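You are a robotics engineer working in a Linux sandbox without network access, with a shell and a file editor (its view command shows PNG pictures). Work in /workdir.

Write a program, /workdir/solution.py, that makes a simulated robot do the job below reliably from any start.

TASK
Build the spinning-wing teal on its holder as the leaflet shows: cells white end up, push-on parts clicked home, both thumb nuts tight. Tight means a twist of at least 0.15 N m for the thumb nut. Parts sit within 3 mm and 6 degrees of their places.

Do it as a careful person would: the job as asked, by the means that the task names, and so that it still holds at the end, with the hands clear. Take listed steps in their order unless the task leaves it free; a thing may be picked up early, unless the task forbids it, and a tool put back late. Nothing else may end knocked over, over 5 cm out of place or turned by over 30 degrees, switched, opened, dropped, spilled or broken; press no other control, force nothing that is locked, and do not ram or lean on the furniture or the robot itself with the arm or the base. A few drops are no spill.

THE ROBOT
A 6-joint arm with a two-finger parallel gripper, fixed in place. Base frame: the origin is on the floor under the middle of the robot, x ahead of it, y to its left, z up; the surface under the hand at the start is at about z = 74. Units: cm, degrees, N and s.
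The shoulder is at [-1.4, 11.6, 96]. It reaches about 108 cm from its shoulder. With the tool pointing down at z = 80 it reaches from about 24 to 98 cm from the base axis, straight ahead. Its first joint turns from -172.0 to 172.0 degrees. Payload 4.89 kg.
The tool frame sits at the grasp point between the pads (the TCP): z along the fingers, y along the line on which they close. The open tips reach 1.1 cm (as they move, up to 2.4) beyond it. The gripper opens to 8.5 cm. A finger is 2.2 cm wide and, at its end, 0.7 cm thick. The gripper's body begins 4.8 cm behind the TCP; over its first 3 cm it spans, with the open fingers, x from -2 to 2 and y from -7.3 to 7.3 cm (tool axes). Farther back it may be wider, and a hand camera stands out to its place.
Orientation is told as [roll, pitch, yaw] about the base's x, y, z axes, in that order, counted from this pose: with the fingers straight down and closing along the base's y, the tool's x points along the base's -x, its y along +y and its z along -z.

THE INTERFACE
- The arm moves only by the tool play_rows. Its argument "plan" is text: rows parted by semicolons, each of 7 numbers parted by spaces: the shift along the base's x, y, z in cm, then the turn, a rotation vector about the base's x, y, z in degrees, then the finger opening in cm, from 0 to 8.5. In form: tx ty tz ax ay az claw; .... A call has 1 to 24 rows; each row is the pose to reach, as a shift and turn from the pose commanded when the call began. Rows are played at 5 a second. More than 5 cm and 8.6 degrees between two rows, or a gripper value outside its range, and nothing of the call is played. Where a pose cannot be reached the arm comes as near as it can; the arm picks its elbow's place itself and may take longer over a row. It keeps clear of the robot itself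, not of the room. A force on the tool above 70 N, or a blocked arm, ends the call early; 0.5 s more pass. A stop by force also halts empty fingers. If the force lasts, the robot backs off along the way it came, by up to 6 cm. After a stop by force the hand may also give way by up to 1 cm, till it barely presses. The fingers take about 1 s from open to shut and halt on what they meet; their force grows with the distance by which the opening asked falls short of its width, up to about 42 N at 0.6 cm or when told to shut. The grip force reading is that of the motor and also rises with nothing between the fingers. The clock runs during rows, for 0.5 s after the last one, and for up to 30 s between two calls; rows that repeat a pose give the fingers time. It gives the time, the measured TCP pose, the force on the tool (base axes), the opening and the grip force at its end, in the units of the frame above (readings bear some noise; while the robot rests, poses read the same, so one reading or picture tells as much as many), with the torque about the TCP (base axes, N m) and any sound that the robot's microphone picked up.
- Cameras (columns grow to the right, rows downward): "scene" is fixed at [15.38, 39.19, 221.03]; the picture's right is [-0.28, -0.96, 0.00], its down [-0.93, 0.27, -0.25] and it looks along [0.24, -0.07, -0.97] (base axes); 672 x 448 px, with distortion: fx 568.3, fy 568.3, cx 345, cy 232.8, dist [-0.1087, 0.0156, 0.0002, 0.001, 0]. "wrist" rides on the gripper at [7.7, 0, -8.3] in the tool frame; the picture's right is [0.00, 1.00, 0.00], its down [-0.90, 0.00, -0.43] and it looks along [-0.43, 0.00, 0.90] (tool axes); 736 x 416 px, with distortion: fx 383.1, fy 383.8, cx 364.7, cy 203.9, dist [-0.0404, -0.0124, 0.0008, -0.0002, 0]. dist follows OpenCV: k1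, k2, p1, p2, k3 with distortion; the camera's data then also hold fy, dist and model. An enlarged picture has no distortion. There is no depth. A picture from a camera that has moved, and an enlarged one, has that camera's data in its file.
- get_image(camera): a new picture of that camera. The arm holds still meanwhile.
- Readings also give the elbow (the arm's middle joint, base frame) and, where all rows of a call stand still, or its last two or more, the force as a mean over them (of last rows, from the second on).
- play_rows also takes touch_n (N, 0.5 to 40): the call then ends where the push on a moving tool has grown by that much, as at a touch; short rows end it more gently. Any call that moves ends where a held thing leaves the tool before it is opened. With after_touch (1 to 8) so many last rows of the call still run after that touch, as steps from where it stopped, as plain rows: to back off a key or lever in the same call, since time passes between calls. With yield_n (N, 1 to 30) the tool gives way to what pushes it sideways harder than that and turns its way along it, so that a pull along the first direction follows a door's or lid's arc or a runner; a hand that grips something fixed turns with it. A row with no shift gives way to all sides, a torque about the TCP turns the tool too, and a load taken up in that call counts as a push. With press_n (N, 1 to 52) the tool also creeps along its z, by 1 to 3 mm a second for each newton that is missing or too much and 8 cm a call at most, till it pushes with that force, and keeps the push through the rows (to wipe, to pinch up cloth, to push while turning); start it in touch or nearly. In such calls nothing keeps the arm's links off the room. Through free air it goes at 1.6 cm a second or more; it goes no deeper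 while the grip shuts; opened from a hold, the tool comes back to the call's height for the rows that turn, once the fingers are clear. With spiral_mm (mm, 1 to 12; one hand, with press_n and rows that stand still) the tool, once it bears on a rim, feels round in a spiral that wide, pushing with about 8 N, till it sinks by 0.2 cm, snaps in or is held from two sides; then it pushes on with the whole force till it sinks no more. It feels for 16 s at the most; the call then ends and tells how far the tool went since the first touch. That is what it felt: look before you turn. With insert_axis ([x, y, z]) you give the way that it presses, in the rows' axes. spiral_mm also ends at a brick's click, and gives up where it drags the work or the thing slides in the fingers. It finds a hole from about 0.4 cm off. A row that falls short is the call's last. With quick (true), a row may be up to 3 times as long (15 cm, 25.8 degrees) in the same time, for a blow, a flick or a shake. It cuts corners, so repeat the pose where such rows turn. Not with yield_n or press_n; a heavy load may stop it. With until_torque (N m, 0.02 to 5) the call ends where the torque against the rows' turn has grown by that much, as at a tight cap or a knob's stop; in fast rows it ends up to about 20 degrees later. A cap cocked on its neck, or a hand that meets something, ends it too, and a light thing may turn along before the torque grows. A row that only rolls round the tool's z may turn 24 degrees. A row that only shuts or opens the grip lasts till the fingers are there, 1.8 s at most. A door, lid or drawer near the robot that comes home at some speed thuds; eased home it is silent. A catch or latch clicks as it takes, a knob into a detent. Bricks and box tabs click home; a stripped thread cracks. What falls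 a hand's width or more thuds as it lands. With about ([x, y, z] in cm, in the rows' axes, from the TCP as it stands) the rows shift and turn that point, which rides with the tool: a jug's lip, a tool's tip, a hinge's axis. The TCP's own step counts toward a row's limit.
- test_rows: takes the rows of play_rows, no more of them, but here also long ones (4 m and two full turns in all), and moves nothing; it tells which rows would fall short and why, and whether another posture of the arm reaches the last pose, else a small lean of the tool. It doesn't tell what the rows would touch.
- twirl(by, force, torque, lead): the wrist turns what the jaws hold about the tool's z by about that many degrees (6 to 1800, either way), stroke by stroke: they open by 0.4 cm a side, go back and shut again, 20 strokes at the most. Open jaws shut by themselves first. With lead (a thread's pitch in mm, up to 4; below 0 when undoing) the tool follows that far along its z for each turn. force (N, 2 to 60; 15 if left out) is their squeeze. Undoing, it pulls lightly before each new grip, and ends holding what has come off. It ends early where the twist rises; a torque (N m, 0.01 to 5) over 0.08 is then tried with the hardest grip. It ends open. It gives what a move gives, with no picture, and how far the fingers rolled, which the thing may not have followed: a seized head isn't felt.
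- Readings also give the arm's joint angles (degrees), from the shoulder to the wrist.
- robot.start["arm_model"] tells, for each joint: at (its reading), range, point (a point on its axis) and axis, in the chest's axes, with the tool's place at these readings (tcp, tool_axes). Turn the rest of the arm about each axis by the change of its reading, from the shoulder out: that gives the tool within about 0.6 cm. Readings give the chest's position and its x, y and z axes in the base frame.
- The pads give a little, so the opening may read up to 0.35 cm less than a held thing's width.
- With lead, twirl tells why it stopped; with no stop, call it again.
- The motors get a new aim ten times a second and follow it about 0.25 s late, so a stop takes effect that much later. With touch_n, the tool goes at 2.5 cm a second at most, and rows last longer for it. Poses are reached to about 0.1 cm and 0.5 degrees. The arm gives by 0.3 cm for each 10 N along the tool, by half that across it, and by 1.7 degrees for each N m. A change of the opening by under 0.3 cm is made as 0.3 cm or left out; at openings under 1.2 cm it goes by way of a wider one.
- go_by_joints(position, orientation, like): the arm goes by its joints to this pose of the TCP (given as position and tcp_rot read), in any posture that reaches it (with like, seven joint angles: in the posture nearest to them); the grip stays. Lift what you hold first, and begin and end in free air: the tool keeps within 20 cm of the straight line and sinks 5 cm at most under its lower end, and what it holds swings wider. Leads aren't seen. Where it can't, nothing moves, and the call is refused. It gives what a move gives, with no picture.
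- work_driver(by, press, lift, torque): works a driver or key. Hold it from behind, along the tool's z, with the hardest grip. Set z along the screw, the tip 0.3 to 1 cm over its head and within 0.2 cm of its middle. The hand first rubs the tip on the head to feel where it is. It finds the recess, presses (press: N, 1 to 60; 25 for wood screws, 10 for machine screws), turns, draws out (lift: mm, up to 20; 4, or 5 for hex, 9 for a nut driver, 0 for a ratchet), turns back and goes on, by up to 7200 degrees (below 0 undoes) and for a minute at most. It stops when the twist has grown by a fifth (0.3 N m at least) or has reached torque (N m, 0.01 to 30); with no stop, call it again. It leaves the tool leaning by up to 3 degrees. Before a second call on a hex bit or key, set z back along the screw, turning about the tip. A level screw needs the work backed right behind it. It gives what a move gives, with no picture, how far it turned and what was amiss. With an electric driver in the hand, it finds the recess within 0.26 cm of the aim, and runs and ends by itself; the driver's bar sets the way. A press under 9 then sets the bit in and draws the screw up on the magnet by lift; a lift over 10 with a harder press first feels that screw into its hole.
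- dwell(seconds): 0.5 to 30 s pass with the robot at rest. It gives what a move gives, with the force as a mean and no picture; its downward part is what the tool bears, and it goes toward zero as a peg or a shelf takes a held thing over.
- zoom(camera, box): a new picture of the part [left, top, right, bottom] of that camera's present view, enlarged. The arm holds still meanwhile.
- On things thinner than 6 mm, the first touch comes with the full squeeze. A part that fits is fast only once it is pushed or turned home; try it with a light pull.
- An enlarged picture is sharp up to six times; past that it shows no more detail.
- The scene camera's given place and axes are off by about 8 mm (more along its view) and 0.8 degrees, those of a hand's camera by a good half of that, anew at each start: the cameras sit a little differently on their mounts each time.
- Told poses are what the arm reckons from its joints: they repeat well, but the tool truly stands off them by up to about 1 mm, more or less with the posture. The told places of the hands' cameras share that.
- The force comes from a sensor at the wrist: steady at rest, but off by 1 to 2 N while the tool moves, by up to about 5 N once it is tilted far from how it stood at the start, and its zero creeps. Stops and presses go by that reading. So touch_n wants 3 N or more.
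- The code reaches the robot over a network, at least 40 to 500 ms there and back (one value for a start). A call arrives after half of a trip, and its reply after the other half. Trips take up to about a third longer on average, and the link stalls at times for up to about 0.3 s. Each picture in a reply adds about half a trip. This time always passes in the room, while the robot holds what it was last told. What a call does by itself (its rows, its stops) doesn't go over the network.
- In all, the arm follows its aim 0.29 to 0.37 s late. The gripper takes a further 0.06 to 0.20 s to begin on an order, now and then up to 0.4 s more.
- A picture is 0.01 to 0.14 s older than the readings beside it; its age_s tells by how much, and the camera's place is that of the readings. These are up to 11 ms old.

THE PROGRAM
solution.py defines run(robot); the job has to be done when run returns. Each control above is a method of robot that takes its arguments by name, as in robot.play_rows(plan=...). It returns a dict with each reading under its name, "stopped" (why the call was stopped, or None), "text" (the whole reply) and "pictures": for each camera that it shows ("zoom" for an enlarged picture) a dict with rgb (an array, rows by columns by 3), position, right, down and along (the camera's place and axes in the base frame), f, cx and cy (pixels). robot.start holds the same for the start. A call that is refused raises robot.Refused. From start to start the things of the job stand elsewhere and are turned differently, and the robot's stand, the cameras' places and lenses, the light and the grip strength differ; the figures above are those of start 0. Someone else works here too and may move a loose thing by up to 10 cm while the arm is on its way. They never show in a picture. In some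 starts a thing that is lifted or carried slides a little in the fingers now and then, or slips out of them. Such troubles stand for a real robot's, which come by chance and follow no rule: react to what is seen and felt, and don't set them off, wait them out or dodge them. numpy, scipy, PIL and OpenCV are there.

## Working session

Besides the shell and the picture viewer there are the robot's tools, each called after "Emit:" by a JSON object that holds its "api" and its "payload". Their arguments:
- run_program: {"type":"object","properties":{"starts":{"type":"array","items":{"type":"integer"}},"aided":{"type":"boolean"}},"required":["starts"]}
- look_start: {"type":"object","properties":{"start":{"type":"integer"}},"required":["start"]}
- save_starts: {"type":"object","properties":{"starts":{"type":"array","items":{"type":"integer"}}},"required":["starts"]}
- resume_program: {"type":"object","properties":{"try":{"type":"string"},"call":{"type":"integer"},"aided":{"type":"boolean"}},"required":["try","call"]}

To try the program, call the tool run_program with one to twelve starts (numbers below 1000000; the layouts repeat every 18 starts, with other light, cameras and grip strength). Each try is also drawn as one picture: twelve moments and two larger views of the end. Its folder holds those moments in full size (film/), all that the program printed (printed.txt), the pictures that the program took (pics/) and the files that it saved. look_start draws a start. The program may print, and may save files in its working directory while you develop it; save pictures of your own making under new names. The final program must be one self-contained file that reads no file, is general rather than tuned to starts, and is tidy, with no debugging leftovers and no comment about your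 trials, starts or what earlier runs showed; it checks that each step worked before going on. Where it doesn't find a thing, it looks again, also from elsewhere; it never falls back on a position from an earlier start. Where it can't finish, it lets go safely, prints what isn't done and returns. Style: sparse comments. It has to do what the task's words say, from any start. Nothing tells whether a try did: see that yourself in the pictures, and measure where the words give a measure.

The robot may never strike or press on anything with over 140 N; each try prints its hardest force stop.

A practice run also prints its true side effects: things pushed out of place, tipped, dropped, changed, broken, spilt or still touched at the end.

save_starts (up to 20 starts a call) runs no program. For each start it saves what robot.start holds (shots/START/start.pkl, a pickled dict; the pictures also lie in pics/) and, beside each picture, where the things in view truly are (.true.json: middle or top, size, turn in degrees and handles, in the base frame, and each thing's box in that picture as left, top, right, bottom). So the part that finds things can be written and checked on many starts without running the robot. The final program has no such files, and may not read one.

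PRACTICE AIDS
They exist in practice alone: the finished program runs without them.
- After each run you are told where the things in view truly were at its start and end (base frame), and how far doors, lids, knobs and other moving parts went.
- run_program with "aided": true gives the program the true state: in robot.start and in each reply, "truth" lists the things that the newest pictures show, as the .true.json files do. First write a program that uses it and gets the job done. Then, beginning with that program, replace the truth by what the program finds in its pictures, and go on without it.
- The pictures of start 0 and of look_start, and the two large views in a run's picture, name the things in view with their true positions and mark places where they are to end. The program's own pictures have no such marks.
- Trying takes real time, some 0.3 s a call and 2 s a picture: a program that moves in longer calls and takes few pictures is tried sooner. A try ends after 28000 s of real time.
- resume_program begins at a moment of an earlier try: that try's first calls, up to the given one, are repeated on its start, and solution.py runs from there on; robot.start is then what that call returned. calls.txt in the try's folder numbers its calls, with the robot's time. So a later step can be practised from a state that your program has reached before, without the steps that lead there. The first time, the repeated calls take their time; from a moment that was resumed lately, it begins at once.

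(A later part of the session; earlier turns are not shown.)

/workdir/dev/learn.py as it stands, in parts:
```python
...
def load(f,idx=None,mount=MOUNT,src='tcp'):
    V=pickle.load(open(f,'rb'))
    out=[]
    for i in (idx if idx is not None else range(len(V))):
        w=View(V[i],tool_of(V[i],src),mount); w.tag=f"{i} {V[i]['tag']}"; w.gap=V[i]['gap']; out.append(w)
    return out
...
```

```bash
cd /workdir; cat dev/see.py; cat dev/mock.py dev/m.sh dev/devlog.py dev/devsol.py dev/build.py dev/n.sh dev/l.sh dev/ed.py dev/om.py
```

```text
from parts import *

# Ranges of lightness, red to green and blue to green, as log ratios to the table's own colour.
COLOURS = {
    'table': ((-0.5, 0.15), (-0.04, 0.04), (-0.09, 0.03)),
    'pale': ((-0.4, 0.8), (-0.16, 0.07), (0.06, 0.3)),
    'paper': ((-0.9, 0.4), (-0.06, 0.09), (0.045, 0.25)),
    'white': ((-0.2, 0.9), (-0.18, 0.06), (0.055, 0.36)),
    'blue': ((-2.4, -0.4), (-1.2, -0.12), (0.28, 1.2)),
    'black': ((-2.8, -0.75), (-0.1, 0.12), (-0.3, 0.26)),
    'dark': ((-2.8, -0.55), (-0.1, 0.18), (-0.45, 0.26)),
    'brown': ((-1.5, -0.35), (0.01, 0.17), (-0.3, 0.1)),
    'rust': ((-1.7, -0.55), (0.38, 0.8), (-0.95, -0.12)),
    'red': ((-1.1, -0.05), (0.6, 1.4), (-0.6, 0.2)),
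    'orange': ((-0.9, 0.1), (0.3, 0.66), (-1.5, -0.18)),
    'yellow': ((-1.1, 0.2), (0.0, 0.26), (-1.8, -0.38)),
    'green': ((-0.8, 0.0), (-1.2, -0.33), (-0.35, 0.05)),
    'olive': ((-1.9, -0.35), (-0.36, -0.09), (-0.6, 0.02)),
}
ROUGH, FINE = (0.7, 0.45, 0.3, 0.2, 0.12), (0.2, 0.12, 0.08, 0.05, 0.05)
Item = namedtuple('Item', 'shape pose slack carried', defaults=[False])


def first(pair):
    return pair[0]


def radians(slack):
    return np.r_[slack[:3], np.radians(slack[3:])]


def measure(view, shape, pose, reach):
    """Edge points, how far (cm) the picture's edges lie from them, the way that tells, and how clear they are."""
    step = np.clip(0.8 * reach, 0.1, 0.3) * (1.6 if np.ptp(shape.vertices, axis=0).max() > 12 else 1)
    P, uv, normal, weight, scale, _ = view.outline(shape, pose, step)
    if len(P) == 0:
        return P, weight, P, weight, weight, reach
    reach = max(reach, 1.8 / np.median(scale))
    offset, strength = view.edges_near(uv, normal, reach * np.median(scale))
    W, C = apply(pose, P), view.camera
    depth = (W - C[:3, 3]) @ C[:3, 2]
    way = np.column_stack([normal, -((uv - view.centre) * normal).sum(1) / view.f]) @ C[:3, :3].T
    return W, offset * depth / view.f, way, weight, np.clip((strength - 0.012) / 0.04, 0, 1), reach


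def adjust(items, views, reaches, mount_slack=None):
    """Moves the items, and the camera's mount if it has slack, till their edges lie on those in the views.

    A slack tells how far a pose may be off, in cm and degrees, in base axes or, for carried items, tool axes.
    Returns the poses, the share of each item's edges that was found, and the mount."""
    slack = np.concatenate([radians(i.slack) for i in items] + [radians(mount_slack or [1e-4] * 6)])
    pivots = [shift(*apply(i.pose, i.shape.middle)) for i in items]
    x, mount = np.zeros(len(slack)), views[0].mount
    poses, scores = [i.pose for i in items], []
    for reach in reaches:
        rows, scores = [], []
        for n, (item, pose) in enumerate(zip(items, poses)):
            found = total = 0.0
            for view in views:
                frame = view.tool if item.carried else np.eye(4)
                W, d, way, weight, clear, width = measure(view, item.shape, frame @ pose, reach)
                J, C = np.zeros((len(W), len(x))), view.camera
                a, b = way @ frame[:3, :3], way @ C[:3, :3]
                lever = apply(inv(frame), W) - apply(pose, item.shape.middle)
                J[:, 6 * n:6 * n + 6] = np.hstack([a, np.cross(lever, a)])
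                J[:, -6:] = -np.hstack([b, np.cross(apply(inv(C), W), b)])
                trust = weight * clear * 25 / (25 + weight.sum()) / (width / 3) ** 2
                rows.append((J, d, trust, np.full(len(d), width / 2.5)))
                found, total = found + weight @ (clear * (abs(d) < 0.6 * width)), total + weight.sum()
            scores.append(found / (total + 3))
        J, d, trust, width = (np.concatenate(c) for c in zip(*rows))
        step = np.zeros(len(x))
        for soft in (2.0, 1.4, 1.0, 1.0):
            w = trust / (1 + ((d - J @ step) / (soft * width)) ** 2) ** 2
            step = np.linalg.solve(J.T @ (w[:, None] * J) + np.diag(slack ** -2), J.T @ (w * d) - x / slack ** 2)
        x += step
        poses = [c @ twist(x[6 * n:6 * n + 6]) @ inv(c) @ i.pose for n, (i, c) in enumerate(zip(items, pivots))]
        for view in views if mount_slack else []:
            view.mount = mount @ twist(x[-6:])
    return poses, scores, views[0].mount


def fit(shape, pose, views, slack, reaches=FINE, carried=False):
    poses, scores, _ = adjust([Item(shape, pose, slack, carried)], views, reaches)
    return poses[0], scores[0]


def scan(shape, pose, view, spans, carried=False):
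    """The pose, on a grid of these spans (cm, degrees) round the given one, that best meets the view's edges."""
    frame = view.tool if carried else np.eye(4)
    P, uv, normal, weight, scale, _ = view.outline(shape, frame @ pose, 0.2)
    if len(P) < 10:
        return pose
    keep = np.random.default_rng(0).choice(len(P), 220, p=weight / weight.sum())
    middle = apply(pose, shape.middle)
    P, normal, spans = apply(pose, P[keep]) - middle, normal[keep] @ [1, 1j], radians(spans)
    sizes = spans * np.repeat([1, np.linalg.norm(P, axis=1).mean()], 3)
    grain = max(0.02, 0.8 / np.median(scale), (np.prod(2 * sizes[sizes > 0]) / 6000) ** (1 / (sizes > 0).sum()))
    grid = np.stack(np.meshgrid(*[np.linspace(-s, s, 2 * int(k / grain + 0.5) + 1) * (k > grain / 2)
                                  for s, k in zip(spans, sizes)]), -1).reshape(-1, 6)
    moved = P @ Rotation.from_rotvec(grid[:, 3:]).as_matrix().transpose(0, 2, 1) + grid[:, None, :3] + middle
    met = view.at(view.grain(0.35 * grain * np.median(scale)), apply(frame, moved)) @ np.conj(normal) ** 2
    return shift(*middle) @ twist(grid[met.real.argmax()]) @ shift(*-middle) @ pose


def fill(canvas, uv, value):
    corners = cv2.convexHull(np.round(np.clip(uv, -4000, 4000) * 8).astype(np.int32))
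    cv2.fillConvexPoly(canvas, corners, value, shift=3)


def likelier(shape, pose, other, view):
    """Near 1 if the corners of an orange part's outline are cut as at pose, and near -1 if as at the other pose."""
    ways = ring(0, 0, 0, 1, 120)[:, :2]
    A, B = (view.project(apply(T, shape.vertices)) for T in (pose, other))
    mask, rim = np.zeros(view.rgb.shape[:2], np.uint8), np.ones((15, 15), np.uint8)
    fill(mask, A, 1)
    warm, inner, outer = view.tone[..., 0] / view.tone[..., 2], cv2.erode(mask, rim) > 0, cv2.dilate(mask, rim) > 0
    if not inner.any():
        return 0.0
    level = (np.percentile(warm[inner], 10) + np.median(warm[outer & (mask == 0)])) / 2
    seen, a, b = ((P @ ways.T).max(0, initial=-1e4) for P in (np.argwhere(outer & (warm > level))[:, ::-1], A, B))
    corner = A[(A @ ways.T).argmax(0)] - A.mean(0)
    terms = np.column_stack([(a - b) / 2, np.ones(len(a)), ways, ways * corner[:, :1], ways * corner[:, 1:]])
    return np.linalg.lstsq(terms, seen - (a + b) / 2, rcond=None)[0][0]


class Colours:
    """Where each colour shows in a wide view, less what the hand and known things cover."""

    def __init__(self, view, middle):
        self.view, self.free, self.maps = view, np.ones(view.rgb.shape[:2], np.float32), {}
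        self.cover(*view.blockers[0], 5)
        x = np.log(cv2.GaussianBlur(view.rgb.astype(np.float32), (0, 0), 0.8) + 12)
        x = np.dstack([x.mean(2), x[..., 0] - x[..., 1], x[..., 2] - x[..., 1]])
        v, u = (k.ravel() for k in np.mgrid[2:view.size[1]:6, 2:view.size[0]:6])
        away = np.linalg.norm((view.on_plane(np.column_stack([u, v]), TABLE)[:, :2] - middle) / [1, 2.4], axis=1)
        away[self.free[v, u] == 0] = np.inf
        table = x[v, u][away <= max(19.0, np.percentile(away, 15))]
        table = table[table[:, 0] > np.median(table[:, 0]) - 0.2]
        self.logs = x - np.median(table, axis=0)

    def __getitem__(self, paint):
        if paint not in self.maps:
            low, high = np.array(COLOURS[paint], np.float32).T
            outside = np.maximum(low - self.logs, self.logs - high) / np.float32([0.15, 0.03, 0.03])
            self.maps[paint] = np.clip(1 - outside, 0, 1).prod(2) * self.free
        return self.maps[paint]

    def cover(self, shape, pose, margin=1):
        mask = np.zeros(self.free.shape, np.uint8)
        for solid in shape.solids:
            fill(mask, self.view.project(apply(pose, solid.points)), 1)
        self.free[cv2.dilate(mask, np.ones((2 * margin + 1,) * 2, np.uint8)) > 0] = 0
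        self.maps = {paint: shows * self.free for paint, shows in self.maps.items()}

    def scale(self, p):
        return self.view.f / np.linalg.norm(p - self.view.camera[:3, 3])

    def spots(self, paint, radius, count):
        """The pixels where a patch of this paint and about this radius stands out most."""
        r = radius * self.scale(self.view.on_plane(self.view.centre, TABLE))
        shows = self[paint]
        level = cv2.GaussianBlur(shows, (0, 0), 0.6 * r) - 0.8 * cv2.blur(shows, (int(4 * r),) * 2)
        v, u = np.nonzero((level == cv2.dilate(level, np.ones((int(2 * r) + 1,) * 2, np.uint8))) & (level > 0.12))
        return np.column_stack([u, v])[np.argsort(-level[v, u])[:count]]

    def match(self, shape, pose, reach):
        """Slides the shape's painted likeness over the view; the best score, and the pose that gives it."""
        view, eye = self.view, apply(inv(pose), self.view.camera[:3, 3])
        layers = [(s.points, s.paint) for s in sorted(shape.solids, key=lambda s: -np.linalg.norm(s.middle - eye))]
        layers += [(pts, paint) for pts, paint, normal in shape.patches if (eye - pts[0]) @ normal > 0]
        layers = [(view.project(apply(pose, pts)), paint) for pts, paint in layers]
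        painted = np.vstack([uv for uv, paint in layers if paint])
        middle = apply(pose, shape.middle)
        scale = self.scale(middle)
        rim, reach = int(0.5 * scale) + 2, int(reach * scale) + 1
        low, high = np.floor(painted.min(0)).astype(int) - rim, np.ceil(painted.max(0)).astype(int) + rim
        if (high - low).max() > 1200:
            return 0.0, pose
        names, labels = [None] + shape.paints, np.zeros((high - low)[::-1], np.uint8)
        for uv, paint in layers:
            fill(labels, uv - low, names.index(paint) + 1)
        around = (cv2.dilate(np.uint8(labels > 1), np.ones((2 * rim - 1,) * 2, np.uint8)) > 0) & (labels == 0)

        def mean(image, mask):
            window = cv2.warpAffine(image, np.float32([[1, 0, reach - low[0]], [0, 1, reach - low[1]]]),
                                    tuple(int(k) for k in high - low + 2 * reach), flags=cv2.INTER_NEAREST)
            return cv2.matchTemplate(window, np.float32(mask), cv2.TM_CCORR) / max(mask.sum(), 1)

        areas = np.array([(labels == k + 2).sum() for k in range(len(shape.paints))])
        level = sum(w * mean(self[paint], labels == k + 2)
                    for k, (paint, w) in enumerate(zip(shape.paints, areas ** 0.5 / max(1, (areas ** 0.5).sum()))))
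        level = level - 0.6 * mean(self[shape.paints[areas.argmax()]], around)
        _, score, _, at = cv2.minMaxLoc(level)
        return score, shift(*view.on_plane(view.project(middle) + at - reach, middle[2]) - middle) @ pose


def resting(shape, attitude, x=0.0, y=0.0):
    """The pose of the shape on the table, turned and lifted by attitude, with its middle over x, y."""
    middle, low = apply(attitude, shape.middle), (shape.vertices @ attitude[2, :3]).min()
    return shift(x - middle[0], y - middle[1], TABLE - low) @ attitude


def spun(shape, pose, yaw):
    about = shift(*apply(pose, shape.middle))
    return about @ turn('z', yaw) @ inv(about) @ pose


def candidates(kind, colours, rests):
    """Likely poses of this kind of part in one view, with their scores."""
    shape, out = kind.shape, []
    for paint, uv in [(paint, uv) for paint in kind.marks for uv in colours.spots(paint, kind.spot, 5)]:
        marks = [s.middle for s in shape.solids if s.paint == paint] + [p[0].mean(0) for p in shape.patches if p[1] == paint]
        for rest in rests:
            tried = []
            for yaw in [0] if kind.round and abs(rest[2, 2]) > 0.9 else range(0, 360, 15):
                pose = resting(shape, turn('z', yaw) @ rest)
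                mark = apply(pose, np.mean(marks, axis=0))
                pose = shift(*colours.view.on_plane(uv, mark[2]) - mark) @ pose
                tried.append(colours.match(shape, pose, 0.7 * kind.spot + 0.6))
            out.append(max(tried, key=first))
    return [t for t in out if t[0] > 0.3]


def search(kind, colours, rests, together=False):
    """A score from 0 to 1 for the best pose of this kind of part in one view or all together, and that pose."""
    shape, best = kind.shape, (0.0, None)
    found = sorted(((*t, c) for c in colours for t in candidates(kind, c, rests)), key=first, reverse=True)
    for rough, start, c in found[:4 + 2 * len(rests)]:
        for end in (0, 180) if rough > 0.8 * best[0] else ():
            score, pose = c.match(shape, spun(shape, start, end), 1.5)
            if score > 0.75 * rough:
                span = 0.3 * kind.spot + 0.3
                pose = scan(shape, pose, c.view, (span, span, 0, 0, 0, 14))
                judges = colours if together else [c]
                pose, edges = fit(shape, pose, [j.view for j in judges], kind.slack, ROUGH[2 - together:])
                score = max(0.0, np.mean([j.match(shape, pose, 0.1)[0] for j in judges]))
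                best = max(best, (score ** 0.35 * edges ** 0.65, pose), key=first)
    return best


def find_leaflet(colours, holder):
    """The pose of the leaflet's foot, where paper meets table somewhere behind the holder."""
    sheet = [(0.36 * z, y, z) for y in np.linspace(-20.5, 20.5, 22) for z in (0.3, 0.9)]
    sheet += [(0.36 * z, y, z) for y in (-20.5, 20.5) for z in range(2, 8)]
    beside = [(x, y, 0) for y in np.linspace(-20.5, 20.5, 22) for x in (-0.5, -1.1)]
    beside += [(0.36 * z, y, z) for y in (-23, 23) for z in range(2, 8)]
    grid = np.stack(np.meshgrid(np.arange(10, 32, 0.5), np.arange(-20, 20, 1.0), 0), -1).reshape(-1, 3) + holder[:3, 3]
    best = (0.0, None)
    for yaw in range(-16, 17, 2):
        P = apply(turn('z', yaw), sheet + beside) + grid[:, None]
        shows = sum(c.view.at(c['paper'] - 0.5 * c.free, P) for c in colours)
        level = np.clip(shows, -0.5, 0.5) @ np.repeat([1, -1], len(sheet)) / len(sheet)
        best = max(best, (level.max(), shift(*grid[level.argmax()]) @ turn('z', yaw)), key=first)
    return best
"""offline run of the planning with true poses: python3 mock.py [-r SEED] layouts"""
from t3 import *
import job, bench, devlog
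HOLD={0:(61.8,19),1:(66.8,24),2:(61.8,29),3:(66.8,29),4:(61.8,19),5:(56.8,19),6:(66.8,9),7:(66.8,14),8:(51.8,19),9:(61.8,19),10:(56.8,14),11:(66.8,24),12:(56.8,14),13:(51.8,9),14:(61.8,24),15:(51.8,14),16:(56.8,19),17:(61.8,24)}
job.note=bench.note=lambda *a,**k:None
class MArm(Arm):
    def play(s,poses,claws=None,**o):
        j=s.job; s.rows+=len(poses)
        for T,c in zip(poses,claws or [s.claw]*len(poses)):
            s.claw=c; s.gap=j.grip.width if j.held else max(c,j.want) ; s.aim=T.copy(); s.pose=T.copy()
            sp,roll,_=s.posture(T)
            if sp>s.stretch-0.3 or abs(roll)>174: j.say('REACH')
            if not j.contact:
                for p in [*j.parts,j.holder]:
                    if p.pose is None or p is j.held or p is j.target: continue
                    if hand_hits(T,s.gap,[(p.shape,p.pose)],0.02) and lowest(BODY,T)>TABLE+.6: j.say('HAND~'+p.name)
                    if j.held and collides(j.held.shape,T@j.grasp,[(p.shape,p.pose)],0.02): j.say(j.held.name+'~'+p.name)
                if hand_hits(T,s.gap,[(LEAFLET,j.leaflet)],-0.3): j.say('HAND~'+('table' if lowest(BODY,T)<TABLE+.6 else 'leaflet'))
                if j.held and collides(j.held.shape,T@j.grasp,[(LEAFLET,j.leaflet)],0.3): j.say(j.held.name+'~leaflet')
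        return True
class M(Job):
    def __init__(s,i,rng=None):
        r=R(); r.Refused=KeyError; r.start=pickle.load(open(f'/workdir/shots/{i}/start.pkl','rb'))
        Bench.__init__(s,MArm(r),[Part(*t) for t in STEPS]); s.arm.job=s; s.arm.rows=0; s.duck=None; s.log=[]; s.contact=False; s.target=None; s.want=0; s.i=i; s.rng=rng
    def say(s,t):
        if not s.log or s.log[-1]!=t: s.log.append(t)
    def survey(s):
        W=world(s.i); x,y=HOLD[s.i]; s.holder.pose=shift(x,y,74)@turn('z',180)
        L=[t for t in truth(s.i) if t['name']=='leaflet']
        s.leaflet=shift(L[0]['centre'][0]-9.65,L[0]['centre'][1],74) if L else shift(*eval(open('/workdir/dev/leaf.txt').read())[s.i],74)
        if s.rng: W=[W[k] for k in s.rng.permutation(len(W))]
        for p in s.parts: k=next(n for n,w in enumerate(W) if w[0] is p.kind); p.pose=W.pop(k)[1]
        s.rack=np.mean([apply(p.pose,p.shape.middle) for p in s.parts[-2:]],0)
        if s.rng:
            for p in s.parts[:-2]:
                for _ in range(20):
                    d=s.rng.uniform(-7,7,2); T=spun(p.shape,shift(*d)@p.pose,s.rng.uniform(-180,180) if p.shape.radius<8 else 0); c=apply(T,p.shape.middle)
                    if c[0]>40 and np.hypot(c[0]-6,c[1])<103 and abs(c[:2]-s.rack[:2]).max()>13 and not collides(p.shape,T,s.others(p),2.0): p.pose=T; break
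        g=np.stack(np.meshgrid(np.arange(42,76,2.0),np.arange(-20,62,2.0)),-1).reshape(-1,2)
        P=np.vstack([apply(T,sh.skin)[:,:2] for sh,T in s.others()])
        s.bare=g[(np.linalg.norm(g[:,None]-P,axis=2).min(1)>5)&(abs(g-s.rack[:2]).max(1)>16)]
    def look(s,*a): return None
    def locate(s,p): return True
    def tell_ends(s,p): p.sorted=True
    def inspect(s,p):
        c=apply(p.pose,p.shape.middle)
        for yaw in (0,80*np.sign(c[1]-s.holder.pose[1,3])): s.overlook(c,18+1.5*p.shape.radius,28,yaw)
        return True
    def see_held(s,v): return True
    def seat_of(s,p,v): return s.duck@p.seat
    def pick(s,p,g):
        s.target,s.want=p,g.width; r=Job.pick(s,p,g); s.target,s.want=None,0
        s.say(p.kind.name[:4]+('%d'%tilt(s.arm.aim) if tilt(s.arm.aim)>1 else '')); return r
    def put_down(s,pose):
        p=s.held; s.travel(raised(pose,2.0)@inv(s.grasp)); s.arm.line(pose@inv(s.grasp)); s.say('>%d@%d,%d'%(tilt(s.arm.aim),*pose[:2,3])); s.target=p; s.let_go(); s.target=None; s.inspect(p)
    def insert(s,p):
        seat=s.align(p); s.contact=True; s.arm.line(seat@inv(s.grasp)); s.let_go(); s.contact=False; p.built=True; s.arm.clicks=9
if __name__=='__main__':
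    a=sys.argv[1:]; seed=None
    if a[0]=='-r': seed=int(a[1]); a=a[2:]
    for i in map(int,a):
        t=time.time(); j=M(i,None if seed is None else np.random.default_rng(seed*100+i))
        try: j.build()
        except Trouble as e: j.say('TROUBLE '+str(e))
        print(i,'%ds'%(time.time()-t),j.arm.rows,' '.join(j.log).replace(' >','>'),flush=True)
export OMP_NUM_THREADS=1; cd /workdir/dev; (python3 mock.py $@ 0 1 2 3 4 5 6 7 8 > /tmp/m1.txt 2>&1 & python3 mock.py $@ 9 10 11 12 13 14 15 16 17 > /tmp/m2.txt 2>&1; wait); cat /tmp/m1.txt /tmp/m2.txt
import pickle, os, numpy as np, cv2, traceback
from scipy.spatial.transform import Rotation
L=None
SKIP=('text','pictures','truth','elbow','chest position','chest axes',"joints allow a turn about the tool's z of",'joint angles')
class Logged:
    def __init__(s, robot, n=0):
        s._r=robot; s.Refused=robot.Refused; s.start=robot.start; s.n=n; s.texts={}; s._f=open('log.txt','w'); s.notes=open('notes.txt','w'); s.k=0
    def __getattr__(s,name):
        def f(**k):
            r=getattr(s._r,name)(**k); s.n+=1; s.texts[s.n]=r.get('text')
            a={x:(y if x!='plan' else '%d rows last %s'%(y.count(';')+1,' '.join('%g'%round(float(v),2) for v in y.split(';')[-1].split()))) for x,y in k.items()}
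            extra={x:y for x,y in r.items() if x not in SKIP and 'times;' not in x and y is not None}
            print(s.n,name,*[f'{x}={y}' for x,y in a.items()],'->',' '.join(f'{x[:8]}={y}' for x,y in extra.items()),file=s._f,flush=True)
            return r
        return f
def show(x):
    if isinstance(x,np.ndarray) and x.shape==(4,4):
        return '<%s|%s>'%(' '.join('%.2f'%v for v in x[:3,3]),' '.join('%.1f'%v for v in Rotation.from_matrix(x[:3,:3]).as_rotvec(degrees=True)))
    if isinstance(x,np.ndarray): return '['+' '.join('%.2f'%v for v in x.ravel())+']'
    if isinstance(x,(float,np.floating)): return '%.2f'%x
    return str(x)[:90]
def note(*a,view=None,items=()):
    t=' '.join(map(show,a))
    if L is None: print(t); return
    if view is not None:
        L.k+=1; t+=' #%d'%L.k
        im=(255*(view.rgb[:,:,::-1]/255.)**0.75).astype(np.uint8).copy()
        for sh,T in items:
            for p in view.outline(sh,T,0.1)[1]: im[int(round(p[1])),int(round(p[0]))]=(255,0,255)
        cv2.putText(im,'%d %s %s'%(L.k,a[0],show(a[1])),(4,16),0,0.55,(0,255,255),1); cv2.imwrite('o%d.jpg'%L.k,im,[1,93])
        from kinds import KINDS
        names={id(k.shape):n for n,k in KINDS.items()}
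        pickle.dump(dict(rgb=view.rgb,f=view.f,cx=view.centre[0],cy=view.centre[1],tool=view.tool,mount=view.mount,gap=L.job.arm.gap,
            blockers=[(names[id(s)],T) for s,T in view.blockers if id(s) in names],items=[(names.get(id(s)),T) for s,T in items]),open('v%d.pkl'%L.k,'wb'))
    print(L.n,t,file=L.notes,flush=True); print('#',t,file=L._f,flush=True)
def checkpoint(job,name):
    if L is None: return
    arm={k:v for k,v in job.arm.__dict__.items() if k not in('robot','reply')}
    P=lambda p:{k:v for k,v in p.__dict__.items() if k not in('kind','shape','seat')}
    rest={k:v for k,v in job.__dict__.items() if k not in('arm','parts','holder','held')}
    pickle.dump(dict(arm=arm,parts=[P(p) for p in job.parts],holder=P(job.holder),held=job.parts.index(job.held) if job.held else None,rest=rest,n=L.n),open('cp%d.pkl'%L.n,'wb'))
    print(L.n,'== CP',name,file=L.notes,flush=True)
def session(robot,Job,go):
    """runs go(job); a start that is a resumed one loads /workdir/dev/resume.txt's checkpoint"""
    global L
    resumed=robot.start['time_s']>0.5
    if resumed:
        cp=pickle.load(open(open('/workdir/dev/resume.txt').read().strip(),'rb')); L=Logged(robot,cp['n'])
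        L.start=pickle.load(open('/workdir/shots/0/start.pkl','rb')); job=Job(L)
        job.arm.__dict__.update(cp['arm']); job.__dict__.update(cp['rest']); job.holder.__dict__.update(cp['holder']); job.arm.reply=robot.start
        for p,d in zip(job.parts,cp['parts']): p.__dict__.update({k:v for k,v in d.items() if k!='name'})
        job.held=None if cp['held'] is None else job.parts[cp['held']]
    else: L=Logged(robot); job=Job(L)
    L.job=job
    try: go(job)
    except Exception as e:
        note('EXC',repr(e)); print(traceback.format_exc()[-700:])
    finally: pickle.dump(L.texts,open('texts.pkl','wb'))
import sys; sys.path.insert(0,'/workdir/dev')
from job import *
import devlog
def run(robot): devlog.session(robot,Job,lambda j:j.work())
import re,sys
out=['"""Builds the spinning-wing teal on its holder.\n\nParts are found by colour and measured by fitting their edges in the pictures of the hand\'s camera. Poses are 4 x 4\nmatrices in cm. A part\'s seat is its pose in the frame of the belly shell, whose x points to the beak.\n"""']
for n,m in enumerate('geo parts see kinds arm plan bench job'.split()):
    L=[]
    for l in open(f'/workdir/dev/{m}.py').read().split('\n'):
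        if l.endswith('# dev') or re.match(r'from (geo|parts|see|kinds|arm|plan|bench|job) import',l): continue
        if l.endswith('  # dedent'): l=l[4:-10]
        L.append(l)
    out.append('\n'.join(L).strip('\n'))
s=out[0]+'\n'+'\n\n\n'.join(out[1:])+'\n'
open(sys.argv[1] if len(sys.argv)>1 else '/workdir/solution.py','w').write(s)
compile(s,'solution','exec'); print(len(s.split('\n')),'lines')
d=/workdir/runs/$1; grep -v ' spot \| CP \| spun ' $d/notes.txt | sed 's/stopped in row.*//' | cut -c1-${2:-150}
grep -E "^($2) " /workdir/runs/$1/log.txt | sed 's/stopped=stopped in row \([0-9]*\): \(.\{12\}\).*time_s/STOP\1 \2 t/; s/ stopped =.*//; s/insert_axis=[^]]*\]//; s/play_rows plan=//; s/ft_torqu/T/; s/contact_/F/; s/grip_for=[0-9.]*//; s/position/p/;s/tcp_rot/r/; s/time_s/t/; s/finger_g/g/; s/, / /g; s/ rows last/:/' | cut -c1-230
def edit(f,*pairs):
    f='/workdir/dev/'+f; s=open(f).read()
    for a,b in zip(pairs[::2],pairs[1::2]):
        assert a in s,(f,a)
        s=s.replace(a,b)
    open(f,'w').write(s)
def between(f,a,b,new):
    f='/workdir/dev/'+f; s=open(f).read(); i=s.index(a); j=s.index(b,i) if b else len(s)
    open(f,'w').write(s[:i]+new+s[j:])
import sys,cv2
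sys.path.insert(0,'/workdir/dev')
from mont import mont
d=sys.argv[1]; idx=eval(sys.argv[2]); sc=float(sys.argv[3]) if len(sys.argv)>3 else 1
mont([cv2.imread(f'/workdir/runs/{d}/o{i}.jpg') for i in idx],int(round(2/sc)) if len(idx)>1 else 1,'/workdir/pics/m.png',sc)
```

```bash
cd /workdir; python3 -c "
import pickle,numpy as np
s=pickle.load(open('shots/0/start.pkl','rb'))
m=s['arm_model']
for k,v in m.items(): print(k,np.round(v,2).tolist() if not isinstance(v,(str,dict)) else v)
print(s['elbow'])
"; ls runs/029_start15 runs/029_start15/film | grep -v '^[ov][0-9]\|^cp'; sh dev/n.sh 029_start15 | tail -32; grep -n 'STOP\|blocked\|stopped=' runs/029_start15/log.txt | tail -12 | cut -c1-330
```

```text
at [32.69, -0.37, 0.0, 110.03, 109.65, 90.01, 32.67]
range [[-170.0, 170.0], [-95.0, 112.0], [0.0, 0.0], [2.0, 164.0], [-66.0, 273.0], [-170.0, 170.0], [-175.0, 175.0]]
point [[6.0, 0.0, 0.0], [-1.45, 11.61, 0.0], [-1.45, 11.61, 0.0], [5.39, 0.44, 42.5], [36.46, 20.38, 29.31], [29.6, 31.07, 29.31], [38.02, 36.46, 19.31]]
axis [[0.0, 0.0, 1.0], [-0.54, 0.84, 0.0], [0.0, 0.0, 0.0], [-0.54, 0.84, 0.0], [0.54, -0.84, 0.0], [-0.84, -0.54, 0.0], [-0.0, -0.0, -1.0]]
runs/029_start15:
calls.txt
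film
film.png
log.txt
notes.txt
pics
printed.txt
solution.py
texts.pkl

runs/029_start15/film:
00_0s.png
01_28s.png
02_100s.png
03_126s.png
04_162s.png
05_232s.png
06_293s.png
07_409s.png
08_506s.png
09_626s.png
10_866s.png
11_915s.png
191 placed front thumb nut 0.95 <-0.03 0.03 -0.03|0.1 -0.0 -0.1> #44
260 tight 0.30 <0.50 0.08 2.90|-0.0 -0.1 3.4> -0.12 None 
264 tight 0.29 <0.50 0.05 2.92|0.1 0.0 1.8> -0.08 None 
268 tight 0.28 <0.49 0.06 2.89|0.1 0.3 0.9> -0.15 None 
272 tight 0.27 <0.46 0.02 2.89|0.4 -0.0 0.4> -0.14 None 
276 tight 0.26 <0.50 0.03 2.90|0.3 -0.2 -1.1> -0.10 None 
280 tight 0.25 <0.46 0.19 2.89|0.1 0.1 19.1> -0.23 None 
284 locate rear thumb nut 0.90 <-0.01 -0.01 -0.01|-0.0 -0.0 -0.0> #45
287 pick rear thumb nut -0.03 <0.00 0.01 -0.05|-0.1 -0.1 0.1> [-0.50 -0.40 1.20]
290 held rear thumb nut 0.96 <0.03 0.01 0.03|0.1 0.1 0.0> free 0.96 <0.00 0.00 0.06|0.2 -0.1 0.1> #46
290 mark 0.53 <0.02 -0.01 -0.00|-0.0 -0.0 0.0> #47
292 touch <0.01 0.07 0.54|-0.2 0.1 -0.2> [0.00 -0.90 1.70] None
295 placed rear thumb nut 0.91 <0.02 0.05 0.02|-0.1 -0.1 -0.1> #48
364 tight 0.30 <-0.53 0.09 2.88|0.2 -0.2 -2.9> -0.05 None 
368 tight 0.29 <-0.50 0.12 2.91|0.2 0.1 -5.5> -0.07 None 
372 tight 0.28 <-0.47 -0.14 2.93|0.1 0.1 19.1> -0.13 None 
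376 locate head 0.76 <-0.01 -0.09 0.01|-0.7 -0.3 2.5> #49
379 pick head -0.04 <0.01 0.01 -0.10|0.1 0.2 -0.2> [-0.10 -0.40 3.40]
382 held head 0.76 <-0.02 -0.08 0.02|-0.1 0.0 0.2> free 0.76 <-0.02 -0.08 0.02|-0.1 0.0 0.2> #50
384 down head <-0.01 -0.13 0.05|0.0 0.2 0.3> [0.80 0.10 1.50]
390 inspect head 0.87 <56.75 28.81 75.57|56.6 88.7 91.9> #51
390 inspect head 0.87 <56.75 28.81 75.57|56.6 88.7 91.9> #52
392 locate head 0.89 <-0.01 -0.02 0.02|0.1 0.3 -0.0> #53
395 pick head 0.01 <0.00 0.03 -0.04|0.0 -0.1 0.2> [0.90 0.00 -0.30]
397 STOPPED <57.27 31.84 83.98|-20.1 134.5 4.4> 
399 STOPPED <56.38 31.75 85.49|-17.6 128.1 7.2> 
401 STOPPED <55.86 31.55 85.99|-16.9 126.3 8.0> 
403 STOPPED <55.23 31.25 85.88|-16.6 125.4 8.3> 
405 STOPPED <54.61 31.09 85.34|-16.6 125.1 8.5> 
407 STOPPED <54.48 31.05 83.87|-16.6 125.1 8.5> 
409 STOPPED <54.53 30.95 83.82|-16.5 125.1 8.3> 
409 TROUBLE the head could not be put in its place
530:401 play_rows plan=6 rows last -0.05 -0.03 -11.1 1.66 -2.75 -0.19 6.95 -> stopped=stopped in row 4: the arm was blocked (forearm on something outside); the commanded pose is now the measured one time_s=887.1 position=[55.86, 31.55, 85.99] tcp_rot=[-0.4, -52.8, 15.4] contact_=[-3.4, -1.3, 1.3] ft_torqu=[0.0, -0.08, 0.16] fing
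531:# STOPPED <55.86 31.55 85.99|-16.9 126.3 8.0> stopped in row 4: the arm was blocked (forearm on something outside); the commanded pose i
533:403 play_rows plan=7 rows last -0.02 -0.09 -11.6 0.54 -1.1 -0.08 6.95 -> stopped=stopped in row 5: the arm was blocked (forearm on something outside); the commanded pose is now the measured one time_s=891.6 position=[55.23, 31.25, 85.88] tcp_rot=[-0.1, -53.7, 15.1] contact_=[-2.9, -1.4, 1.6] ft_torqu=[0.0, 0.0, 0.19] finger_
534:# STOPPED <55.23 31.25 85.88|-16.6 125.4 8.3> stopped in row 5: the arm was blocked (forearm on something outside); the commanded pose i
536:405 play_rows plan=6 rows last 0.02 0.03 -11.49 0.13 -0.27 -0.02 6.95 -> stopped=stopped in row 5: the arm was blocked (forearm on something outside); the commanded pose is now the measured one time_s=896.0 position=[54.61, 31.09, 85.34] tcp_rot=[0.0, -54.0, 15.1] contact_=[-3.2, -1.1, 1.8] ft_torqu=[-0.04, 0.0, 0.18] finger
537:# STOPPED <54.61 31.09 85.34|-16.6 125.1 8.5> stopped in row 5: the arm was blocked (forearm on something outside); the commanded pose i
539:407 play_rows plan=7 rows last 0 -0.06 -10.95 0 -0 -0.1 6.95 -> stopped=stopped in row 5: the arm was blocked (forearm on something outside); the commanded pose is now the measured one time_s=899.8 position=[54.48, 31.05, 83.87] tcp_rot=[0.0, -54.0, 15.1] contact_=[-2.6, -0.7, 1.8] ft_torqu=[-0.1, 0.02, 0.14] finger_g=7.76 g
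540:# STOPPED <54.48 31.05 83.87|-16.6 125.1 8.5> stopped in row 5: the arm was blocked (forearm on something outside); the commanded pose i
542:409 play_rows plan=6 rows last 0.07 -0.02 -9.48 0 -0 -0.1 6.95 -> stopped=stopped in row 4: the arm was blocked (forearm on something outside); the commanded pose is now the measured one time_s=903.3 position=[54.53, 30.95, 83.82] tcp_rot=[-0.1, -54.0, 15.1] contact_=[-2.9, -1.7, 2.1] ft_torqu=[0.0, 0.05, 0.23] finger_g=7.76
543:# STOPPED <54.53 30.95 83.82|-16.5 125.1 8.3> stopped in row 4: the arm was blocked (forearm on something outside); the commanded pose i
545:410 play_rows plan=5 rows last 0 -0 -4.43 0.06 0.02 -0.02 6.95 -> stopped=stopped in row 2: the arm was blocked (forearm on something outside); the commanded pose is now the measured one time_s=905.3 position=[53.91, 30.63, 84.76] tcp_rot=[0.1, -54.4, 15.0] contact_=[-3.2, -1.1, 1.2] ft_torqu=[-0.02, -0.06, 0.16] finger_g=7.
546:411 play_rows plan=24 rows last 0 0 -9.56 0 -0 -0 6.95 touch_n=5 -> stopped=stopped in row 7: the arm was blocked (forearm on something outside); the commanded pose is now the measured one time_s=908.0 position=[53.26, 30.5, 84.44] tcp_rot=[0.2, -55.0, 14.9] contact_=[-2.9, -1.4, 0.8] ft_torqu=[0.03, -0.07, 0.2] finger_g=7.7Traceback (most recent call last):
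  File "<string>", line 5, in <module>
    for k,v in m.items(): print(k,np.round(v,2).tolist() if not isinstance(v,(str,dict)) else v)
                                  ~~~~~~~~^^^^^
    return _wrapfunc(a, 'round', decimals=decimals, out=out)
    return _wrapit(obj, method, *args, **kwds)
    result = getattr(arr, method)(*args, **kwds)
numpy._core._exceptions._UFuncOutputCastingError: Cannot cast ufunc 'multiply' output from dtype('float64') to dtype('bool') with casting rule 'same_kind'
```

View /workdir/runs/029_start15/film/10_866s.png

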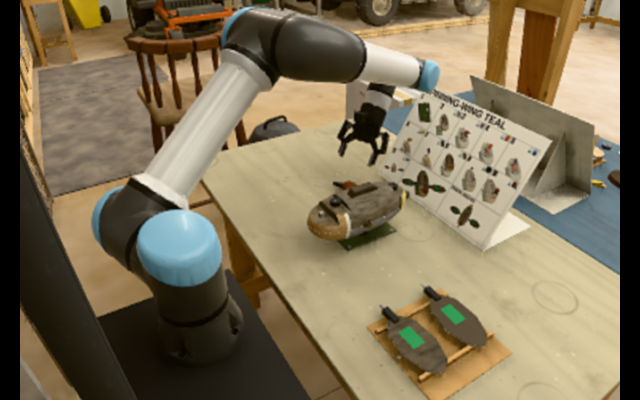

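View /workdir/runs/029_start15/film.png

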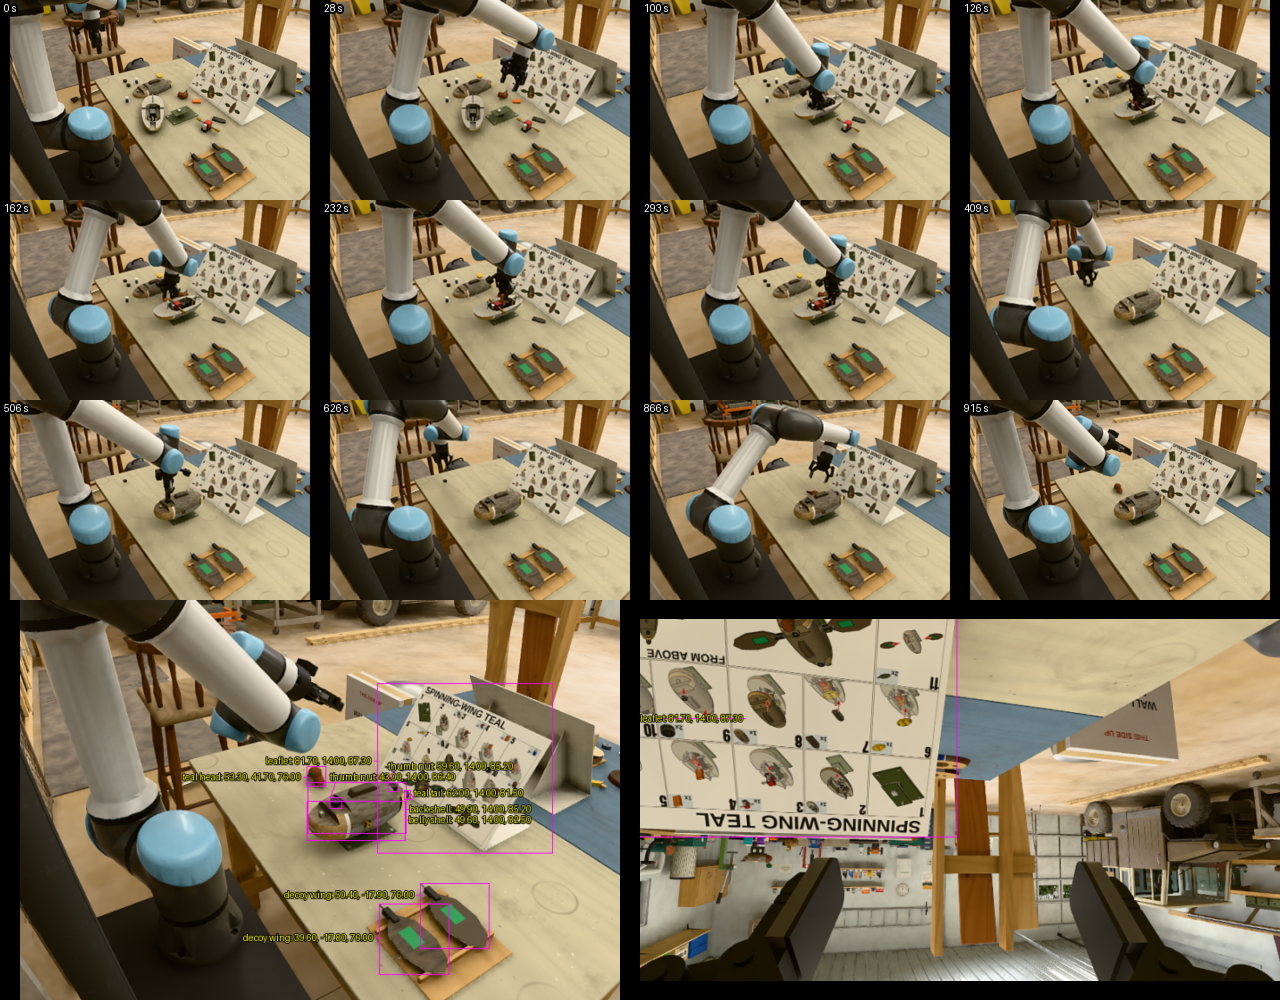

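```bash
cd /workdir; for r in 029_start2 029_start3 029_start5 029_start10 029_start12 029_start13 029_start15; do echo == $r; grep -a ' mark \|placed belly\|held belly' runs/$r/notes.txt | cut -c1-62 | head -9; done; sh dev/n.sh 029_start12 130| sed -n '/locate back/,$p' | head -32
```

```text
== 029_start2
48 held belly shell 0.60 <0.02 0.01 -0.02|0.3 0.1 0.0> free 0.
55 placed belly shell 0.88 <-0.00 -0.03 -0.05|-0.1 0.1 -0.1> #
79 mark 0.77 <-0.03 -0.01 -0.02|-0.0 0.0 -0.1> #13
115 mark 0.96 <0.00 -0.00 -0.02|-0.0 0.0 -0.1> #23
130 mark 0.87 <0.00 0.02 -0.04|-0.0 -0.0 -0.1> #27
159 mark 0.78 <0.01 -0.00 -0.04|-0.0 -0.0 -0.1> #35
173 mark 0.80 <-0.01 0.02 -0.02|-0.0 0.0 -0.1> #39
188 mark 0.77 <0.01 0.03 -0.02|-0.0 -0.0 -0.1> #43
236 mark 0.82 <-0.02 0.01 -0.00|0.0 0.0 0.0> #54
== 029_start3
87 held belly shell 0.65 <0.02 0.01 0.02|0.2 -0.2 -0.1> free 0
96 placed belly shell 0.88 <-0.03 -0.01 -0.06|-0.1 0.1 -0.0> #
106 mark 0.73 <-0.02 0.00 -0.04|-0.0 0.0 -0.0> #18
156 mark 0.92 <0.00 -0.02 -0.05|-0.0 0.0 -0.1> #32
171 mark 0.84 <-0.02 -0.01 -0.05|-0.0 -0.0 -0.0> #36
184 mark 0.78 <-0.03 0.01 -0.04|-0.0 -0.0 -0.1> #40
197 mark 0.79 <-0.01 -0.01 -0.05|-0.0 -0.0 -0.1> #44
212 mark 0.79 <-0.01 0.00 -0.02|-0.0 -0.0 -0.0> #48
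260 mark 0.67 <-0.08 0.04 0.00|0.0 -0.0 0.0> #59
== 029_start5
29 held belly shell 0.63 <0.03 0.01 0.02|0.3 -0.2 0.1> free 0.
36 placed belly shell 0.85 <0.02 -0.03 -0.03|-0.1 0.1 0.0> #3
46 mark 0.78 <-0.01 -0.01 -0.02|0.0 0.0 0.0> #6
92 mark 0.93 <0.02 -0.01 -0.02|-0.0 0.0 0.0> #19
107 mark 0.86 <0.02 -0.01 -0.03|-0.0 -0.0 -0.0> #23
121 mark 0.82 <0.00 -0.02 -0.02|-0.0 -0.0 0.0> #27
134 mark 0.84 <0.00 -0.01 -0.03|-0.0 0.0 0.0> #31
166 mark 0.82 <0.01 0.00 -0.02|-0.0 -0.0 0.0> #39
214 mark 0.82 <-0.02 0.02 0.00|-0.0 -0.0 0.0> #50
== 029_start10
77 held belly shell 0.66 <-0.01 0.01 0.02|0.1 -0.2 -0.2> free 
84 placed belly shell 0.86 <-0.01 0.02 -0.06|-0.1 0.1 -0.1> #1
94 mark 0.78 <0.00 0.01 -0.03|-0.0 0.0 -0.1> #18
144 mark 0.94 <-0.00 0.01 -0.01|-0.0 0.0 -0.2> #32
159 mark 0.87 <-0.02 0.01 -0.01|-0.0 0.0 -0.2> #36
172 mark 0.80 <-0.00 0.03 -0.01|-0.0 -0.0 -0.2> #40
185 mark 0.79 <-0.02 0.03 -0.01|-0.0 0.0 -0.2> #44
200 mark 0.74 <-0.01 0.03 0.00|-0.0 0.0 -0.2> #48
234 mark 0.62 <-0.01 -0.02 0.00|0.0 -0.0 -0.0> #55
== 029_start12
46 held belly shell 0.67 <-0.01 0.00 -0.02|-0.2 -0.0 -0.2> fre
56 placed belly shell 0.89 <-0.00 0.04 -0.02|-0.1 0.1 1.2> #7
64 mark 0.47 <-0.00 0.07 -0.00|0.0 -0.0 0.5> #10
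114 mark 0.82 <-0.04 0.01 -0.00|0.0 -0.0 0.6> #24
129 mark 0.77 <0.02 -0.03 0.00|0.0 0.0 0.8> #28
142 mark 0.78 <-0.00 -0.05 0.00|0.0 0.0 0.6> #32
155 mark 0.55 <0.01 -0.02 0.00|0.0 -0.0 0.7> #36
170 mark 0.83 <-0.01 -0.05 -0.00|0.0 -0.0 0.6> #40
== 029_start13
39 held belly shell 0.65 <0.03 -0.00 -0.00|-0.0 0.0 -0.0> free
47 placed belly shell 0.89 <0.03 -0.01 -0.01|-0.1 0.2 0.7> #6
55 mark 0.81 <0.03 -0.00 0.01|0.0 0.1 0.6> #9
89 mark 0.97 <0.03 0.00 -0.01|0.0 0.0 0.5> #19
104 mark 0.94 <0.03 0.00 -0.02|0.0 -0.0 0.6> #23
117 mark 0.91 <0.02 -0.02 -0.02|0.0 -0.0 0.4> #27
130 mark 0.79 <0.04 -0.03 0.00|-0.0 0.0 0.5> #31
== 029_start15
31 held belly shell 0.62 <0.02 0.01 -0.01|0.2 -0.1 -0.1> free 
38 placed belly shell 0.91 <0.03 0.01 -0.03|-0.2 0.2 -0.1> #3
46 mark 0.80 <0.04 -0.00 -0.01|-0.0 0.1 -0.1> #6
98 mark 0.95 <0.02 0.02 -0.00|-0.0 0.0 -0.1> #20
113 mark 0.87 <0.03 0.00 -0.03|-0.0 -0.0 -0.1> #24
126 mark 0.80 <0.04 0.00 -0.01|-0.0 -0.0 -0.1> #28
139 mark 0.80 <0.02 0.01 -0.01|-0.0 0.0 -0.1> #32
154 mark 0.78 <0.01 -0.01 -0.01|-0.0 -0.0 -0.1> #36
186 mark 0.49 <0.04 -0.02 -0.00|-0.0 0.0 -0.0> #43
184 locate back shell 0.81 <0.00 -0.02 -0.04|0.0 -0.1 -0.0> #42
187 pick back shell -0.02 <-0.02 -0.03 0.01|-0.1 0.0 0.4> [0.70 -0.40 0.30]
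190 held back shell 0.77 <0.00 -0.01 0.01|0.0 -0.1 -0.3> free 0.77 <0.00 -0.01 0.01|0.0 -0.1 -0.3> #43
192 touch <-0.05 -0.01 4.83|-0.0 0.3 0.1> [0.70 -0.10 -1.10] None
193 spiral <-0.41 -0.24 3.65|0.2 -5.0 0.1> [0.30 0.00 0.70] None 
196 held back shell 0.46 <0.08 0.01 -0.02|0.2 2.0 0.1> free 0.77 <0.16 -0.00 -0.09|0.4 4.2 0.2> #44
198 touch <0.02 0.00 4.76|0.1 -0.3 -0.1> [0.80 -0.20 -0.20] None
199 spiral <-0.29 0.12 2.77|0.3 7.4 0.4> [0.90 -0.70 0.50] None 
202 held back shell 0.46 <0.09 0.01 0.03|0.2 -0.8 -0.0> free 0.76 <0.08 -0.00 0.28|-0.1 0.4 0.1> #45
204 down back shell <-0.04 0.02 0.03|0.1 -0.1 0.2> [0.70 -0.30 0.20]
210 inspect back shell 0.72 <53.74 47.86 74.01|-0.1 0.0 -149.8> #46
210 inspect back shell 0.72 <53.74 47.86 74.01|-0.1 0.0 -149.8> #47
212 locate back shell 0.78 <-0.02 0.01 -0.04|-0.0 -0.1 -0.0> #48
215 pick back shell -0.02 <-0.05 -0.01 -0.07|-0.1 0.3 -0.1> [0.00 -0.90 1.90]
218 held back shell 0.77 <-0.03 -0.01 0.01|0.1 -0.4 -0.0> free 0.77 <-0.03 -0.01 0.02|0.1 -0.4 -0.0> #49
220 touch <-0.06 0.01 4.82|-0.0 0.2 -0.2> [0.50 0.40 -1.10] None
221 spiral <-0.03 0.11 2.75|-0.0 5.0 0.5> [0.20 -0.90 1.70] None 
224 held back shell 0.79 <-0.05 -0.01 0.01|0.1 -1.2 0.0> free 0.79 <-0.05 -0.01 0.02|0.1 -1.2 0.0> #50
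226 touch <-0.08 0.02 4.31|0.2 0.1 0.3> [0.00 0.50 -0.80] None
227 spiral <-0.04 0.14 4.00|-0.1 0.5 -0.2> [-0.10 0.90 3.00] None None
230 held back shell 0.79 <-0.08 0.01 0.02|-0.0 -1.9 0.0> free 0.79 <-0.08 0.01 0.02|-0.0 -1.9 0.0> #51
232 down back shell <0.05 0.01 -0.07|-0.1 -0.2 -0.3> [-0.10 0.00 2.40]
238 inspect back shell 0.72 <53.76 47.82 73.97|-0.0 0.0 -150.3> #52
238 inspect back shell 0.72 <53.76 47.82 73.97|-0.0 0.0 -150.3> #53
240 locate back shell 0.77 <0.01 0.02 -0.02|0.0 -0.0 0.0> #54
243 pick back shell -0.02 <-0.02 -0.03 0.02|0.1 -0.2 -0.2> [0.60 -0.50 1.00]
246 held back shell 0.76 <0.03 0.00 0.01|-0.2 0.1 0.2> free 0.75 <0.03 0.00 0.02|-0.2 0.1 0.2> #55
248 touch <0.00 0.04 0.95|-0.1 0.5 -0.1> [0.40 -0.50 -1.10] None
249 spiral <-0.32 -0.71 -3.45|-8.9 4.8 0.2> [-0.50 -0.80 1.70] pop 
253 held back shell 0.79 <-0.05 0.09 -0.01|-2.0 -1.2 0.0> free 0.78 <-0.05 0.08 -0.02|-2.2 -1.2 -0.0> #56
255 touch <0.04 0.05 -0.34|0.1 -0.3 0.1> [0.80 -0.30 -0.50] None
258 placed back shell 0.17 <-0.00 -0.00 0.00|-0.1 0.1 0.0> #57
```

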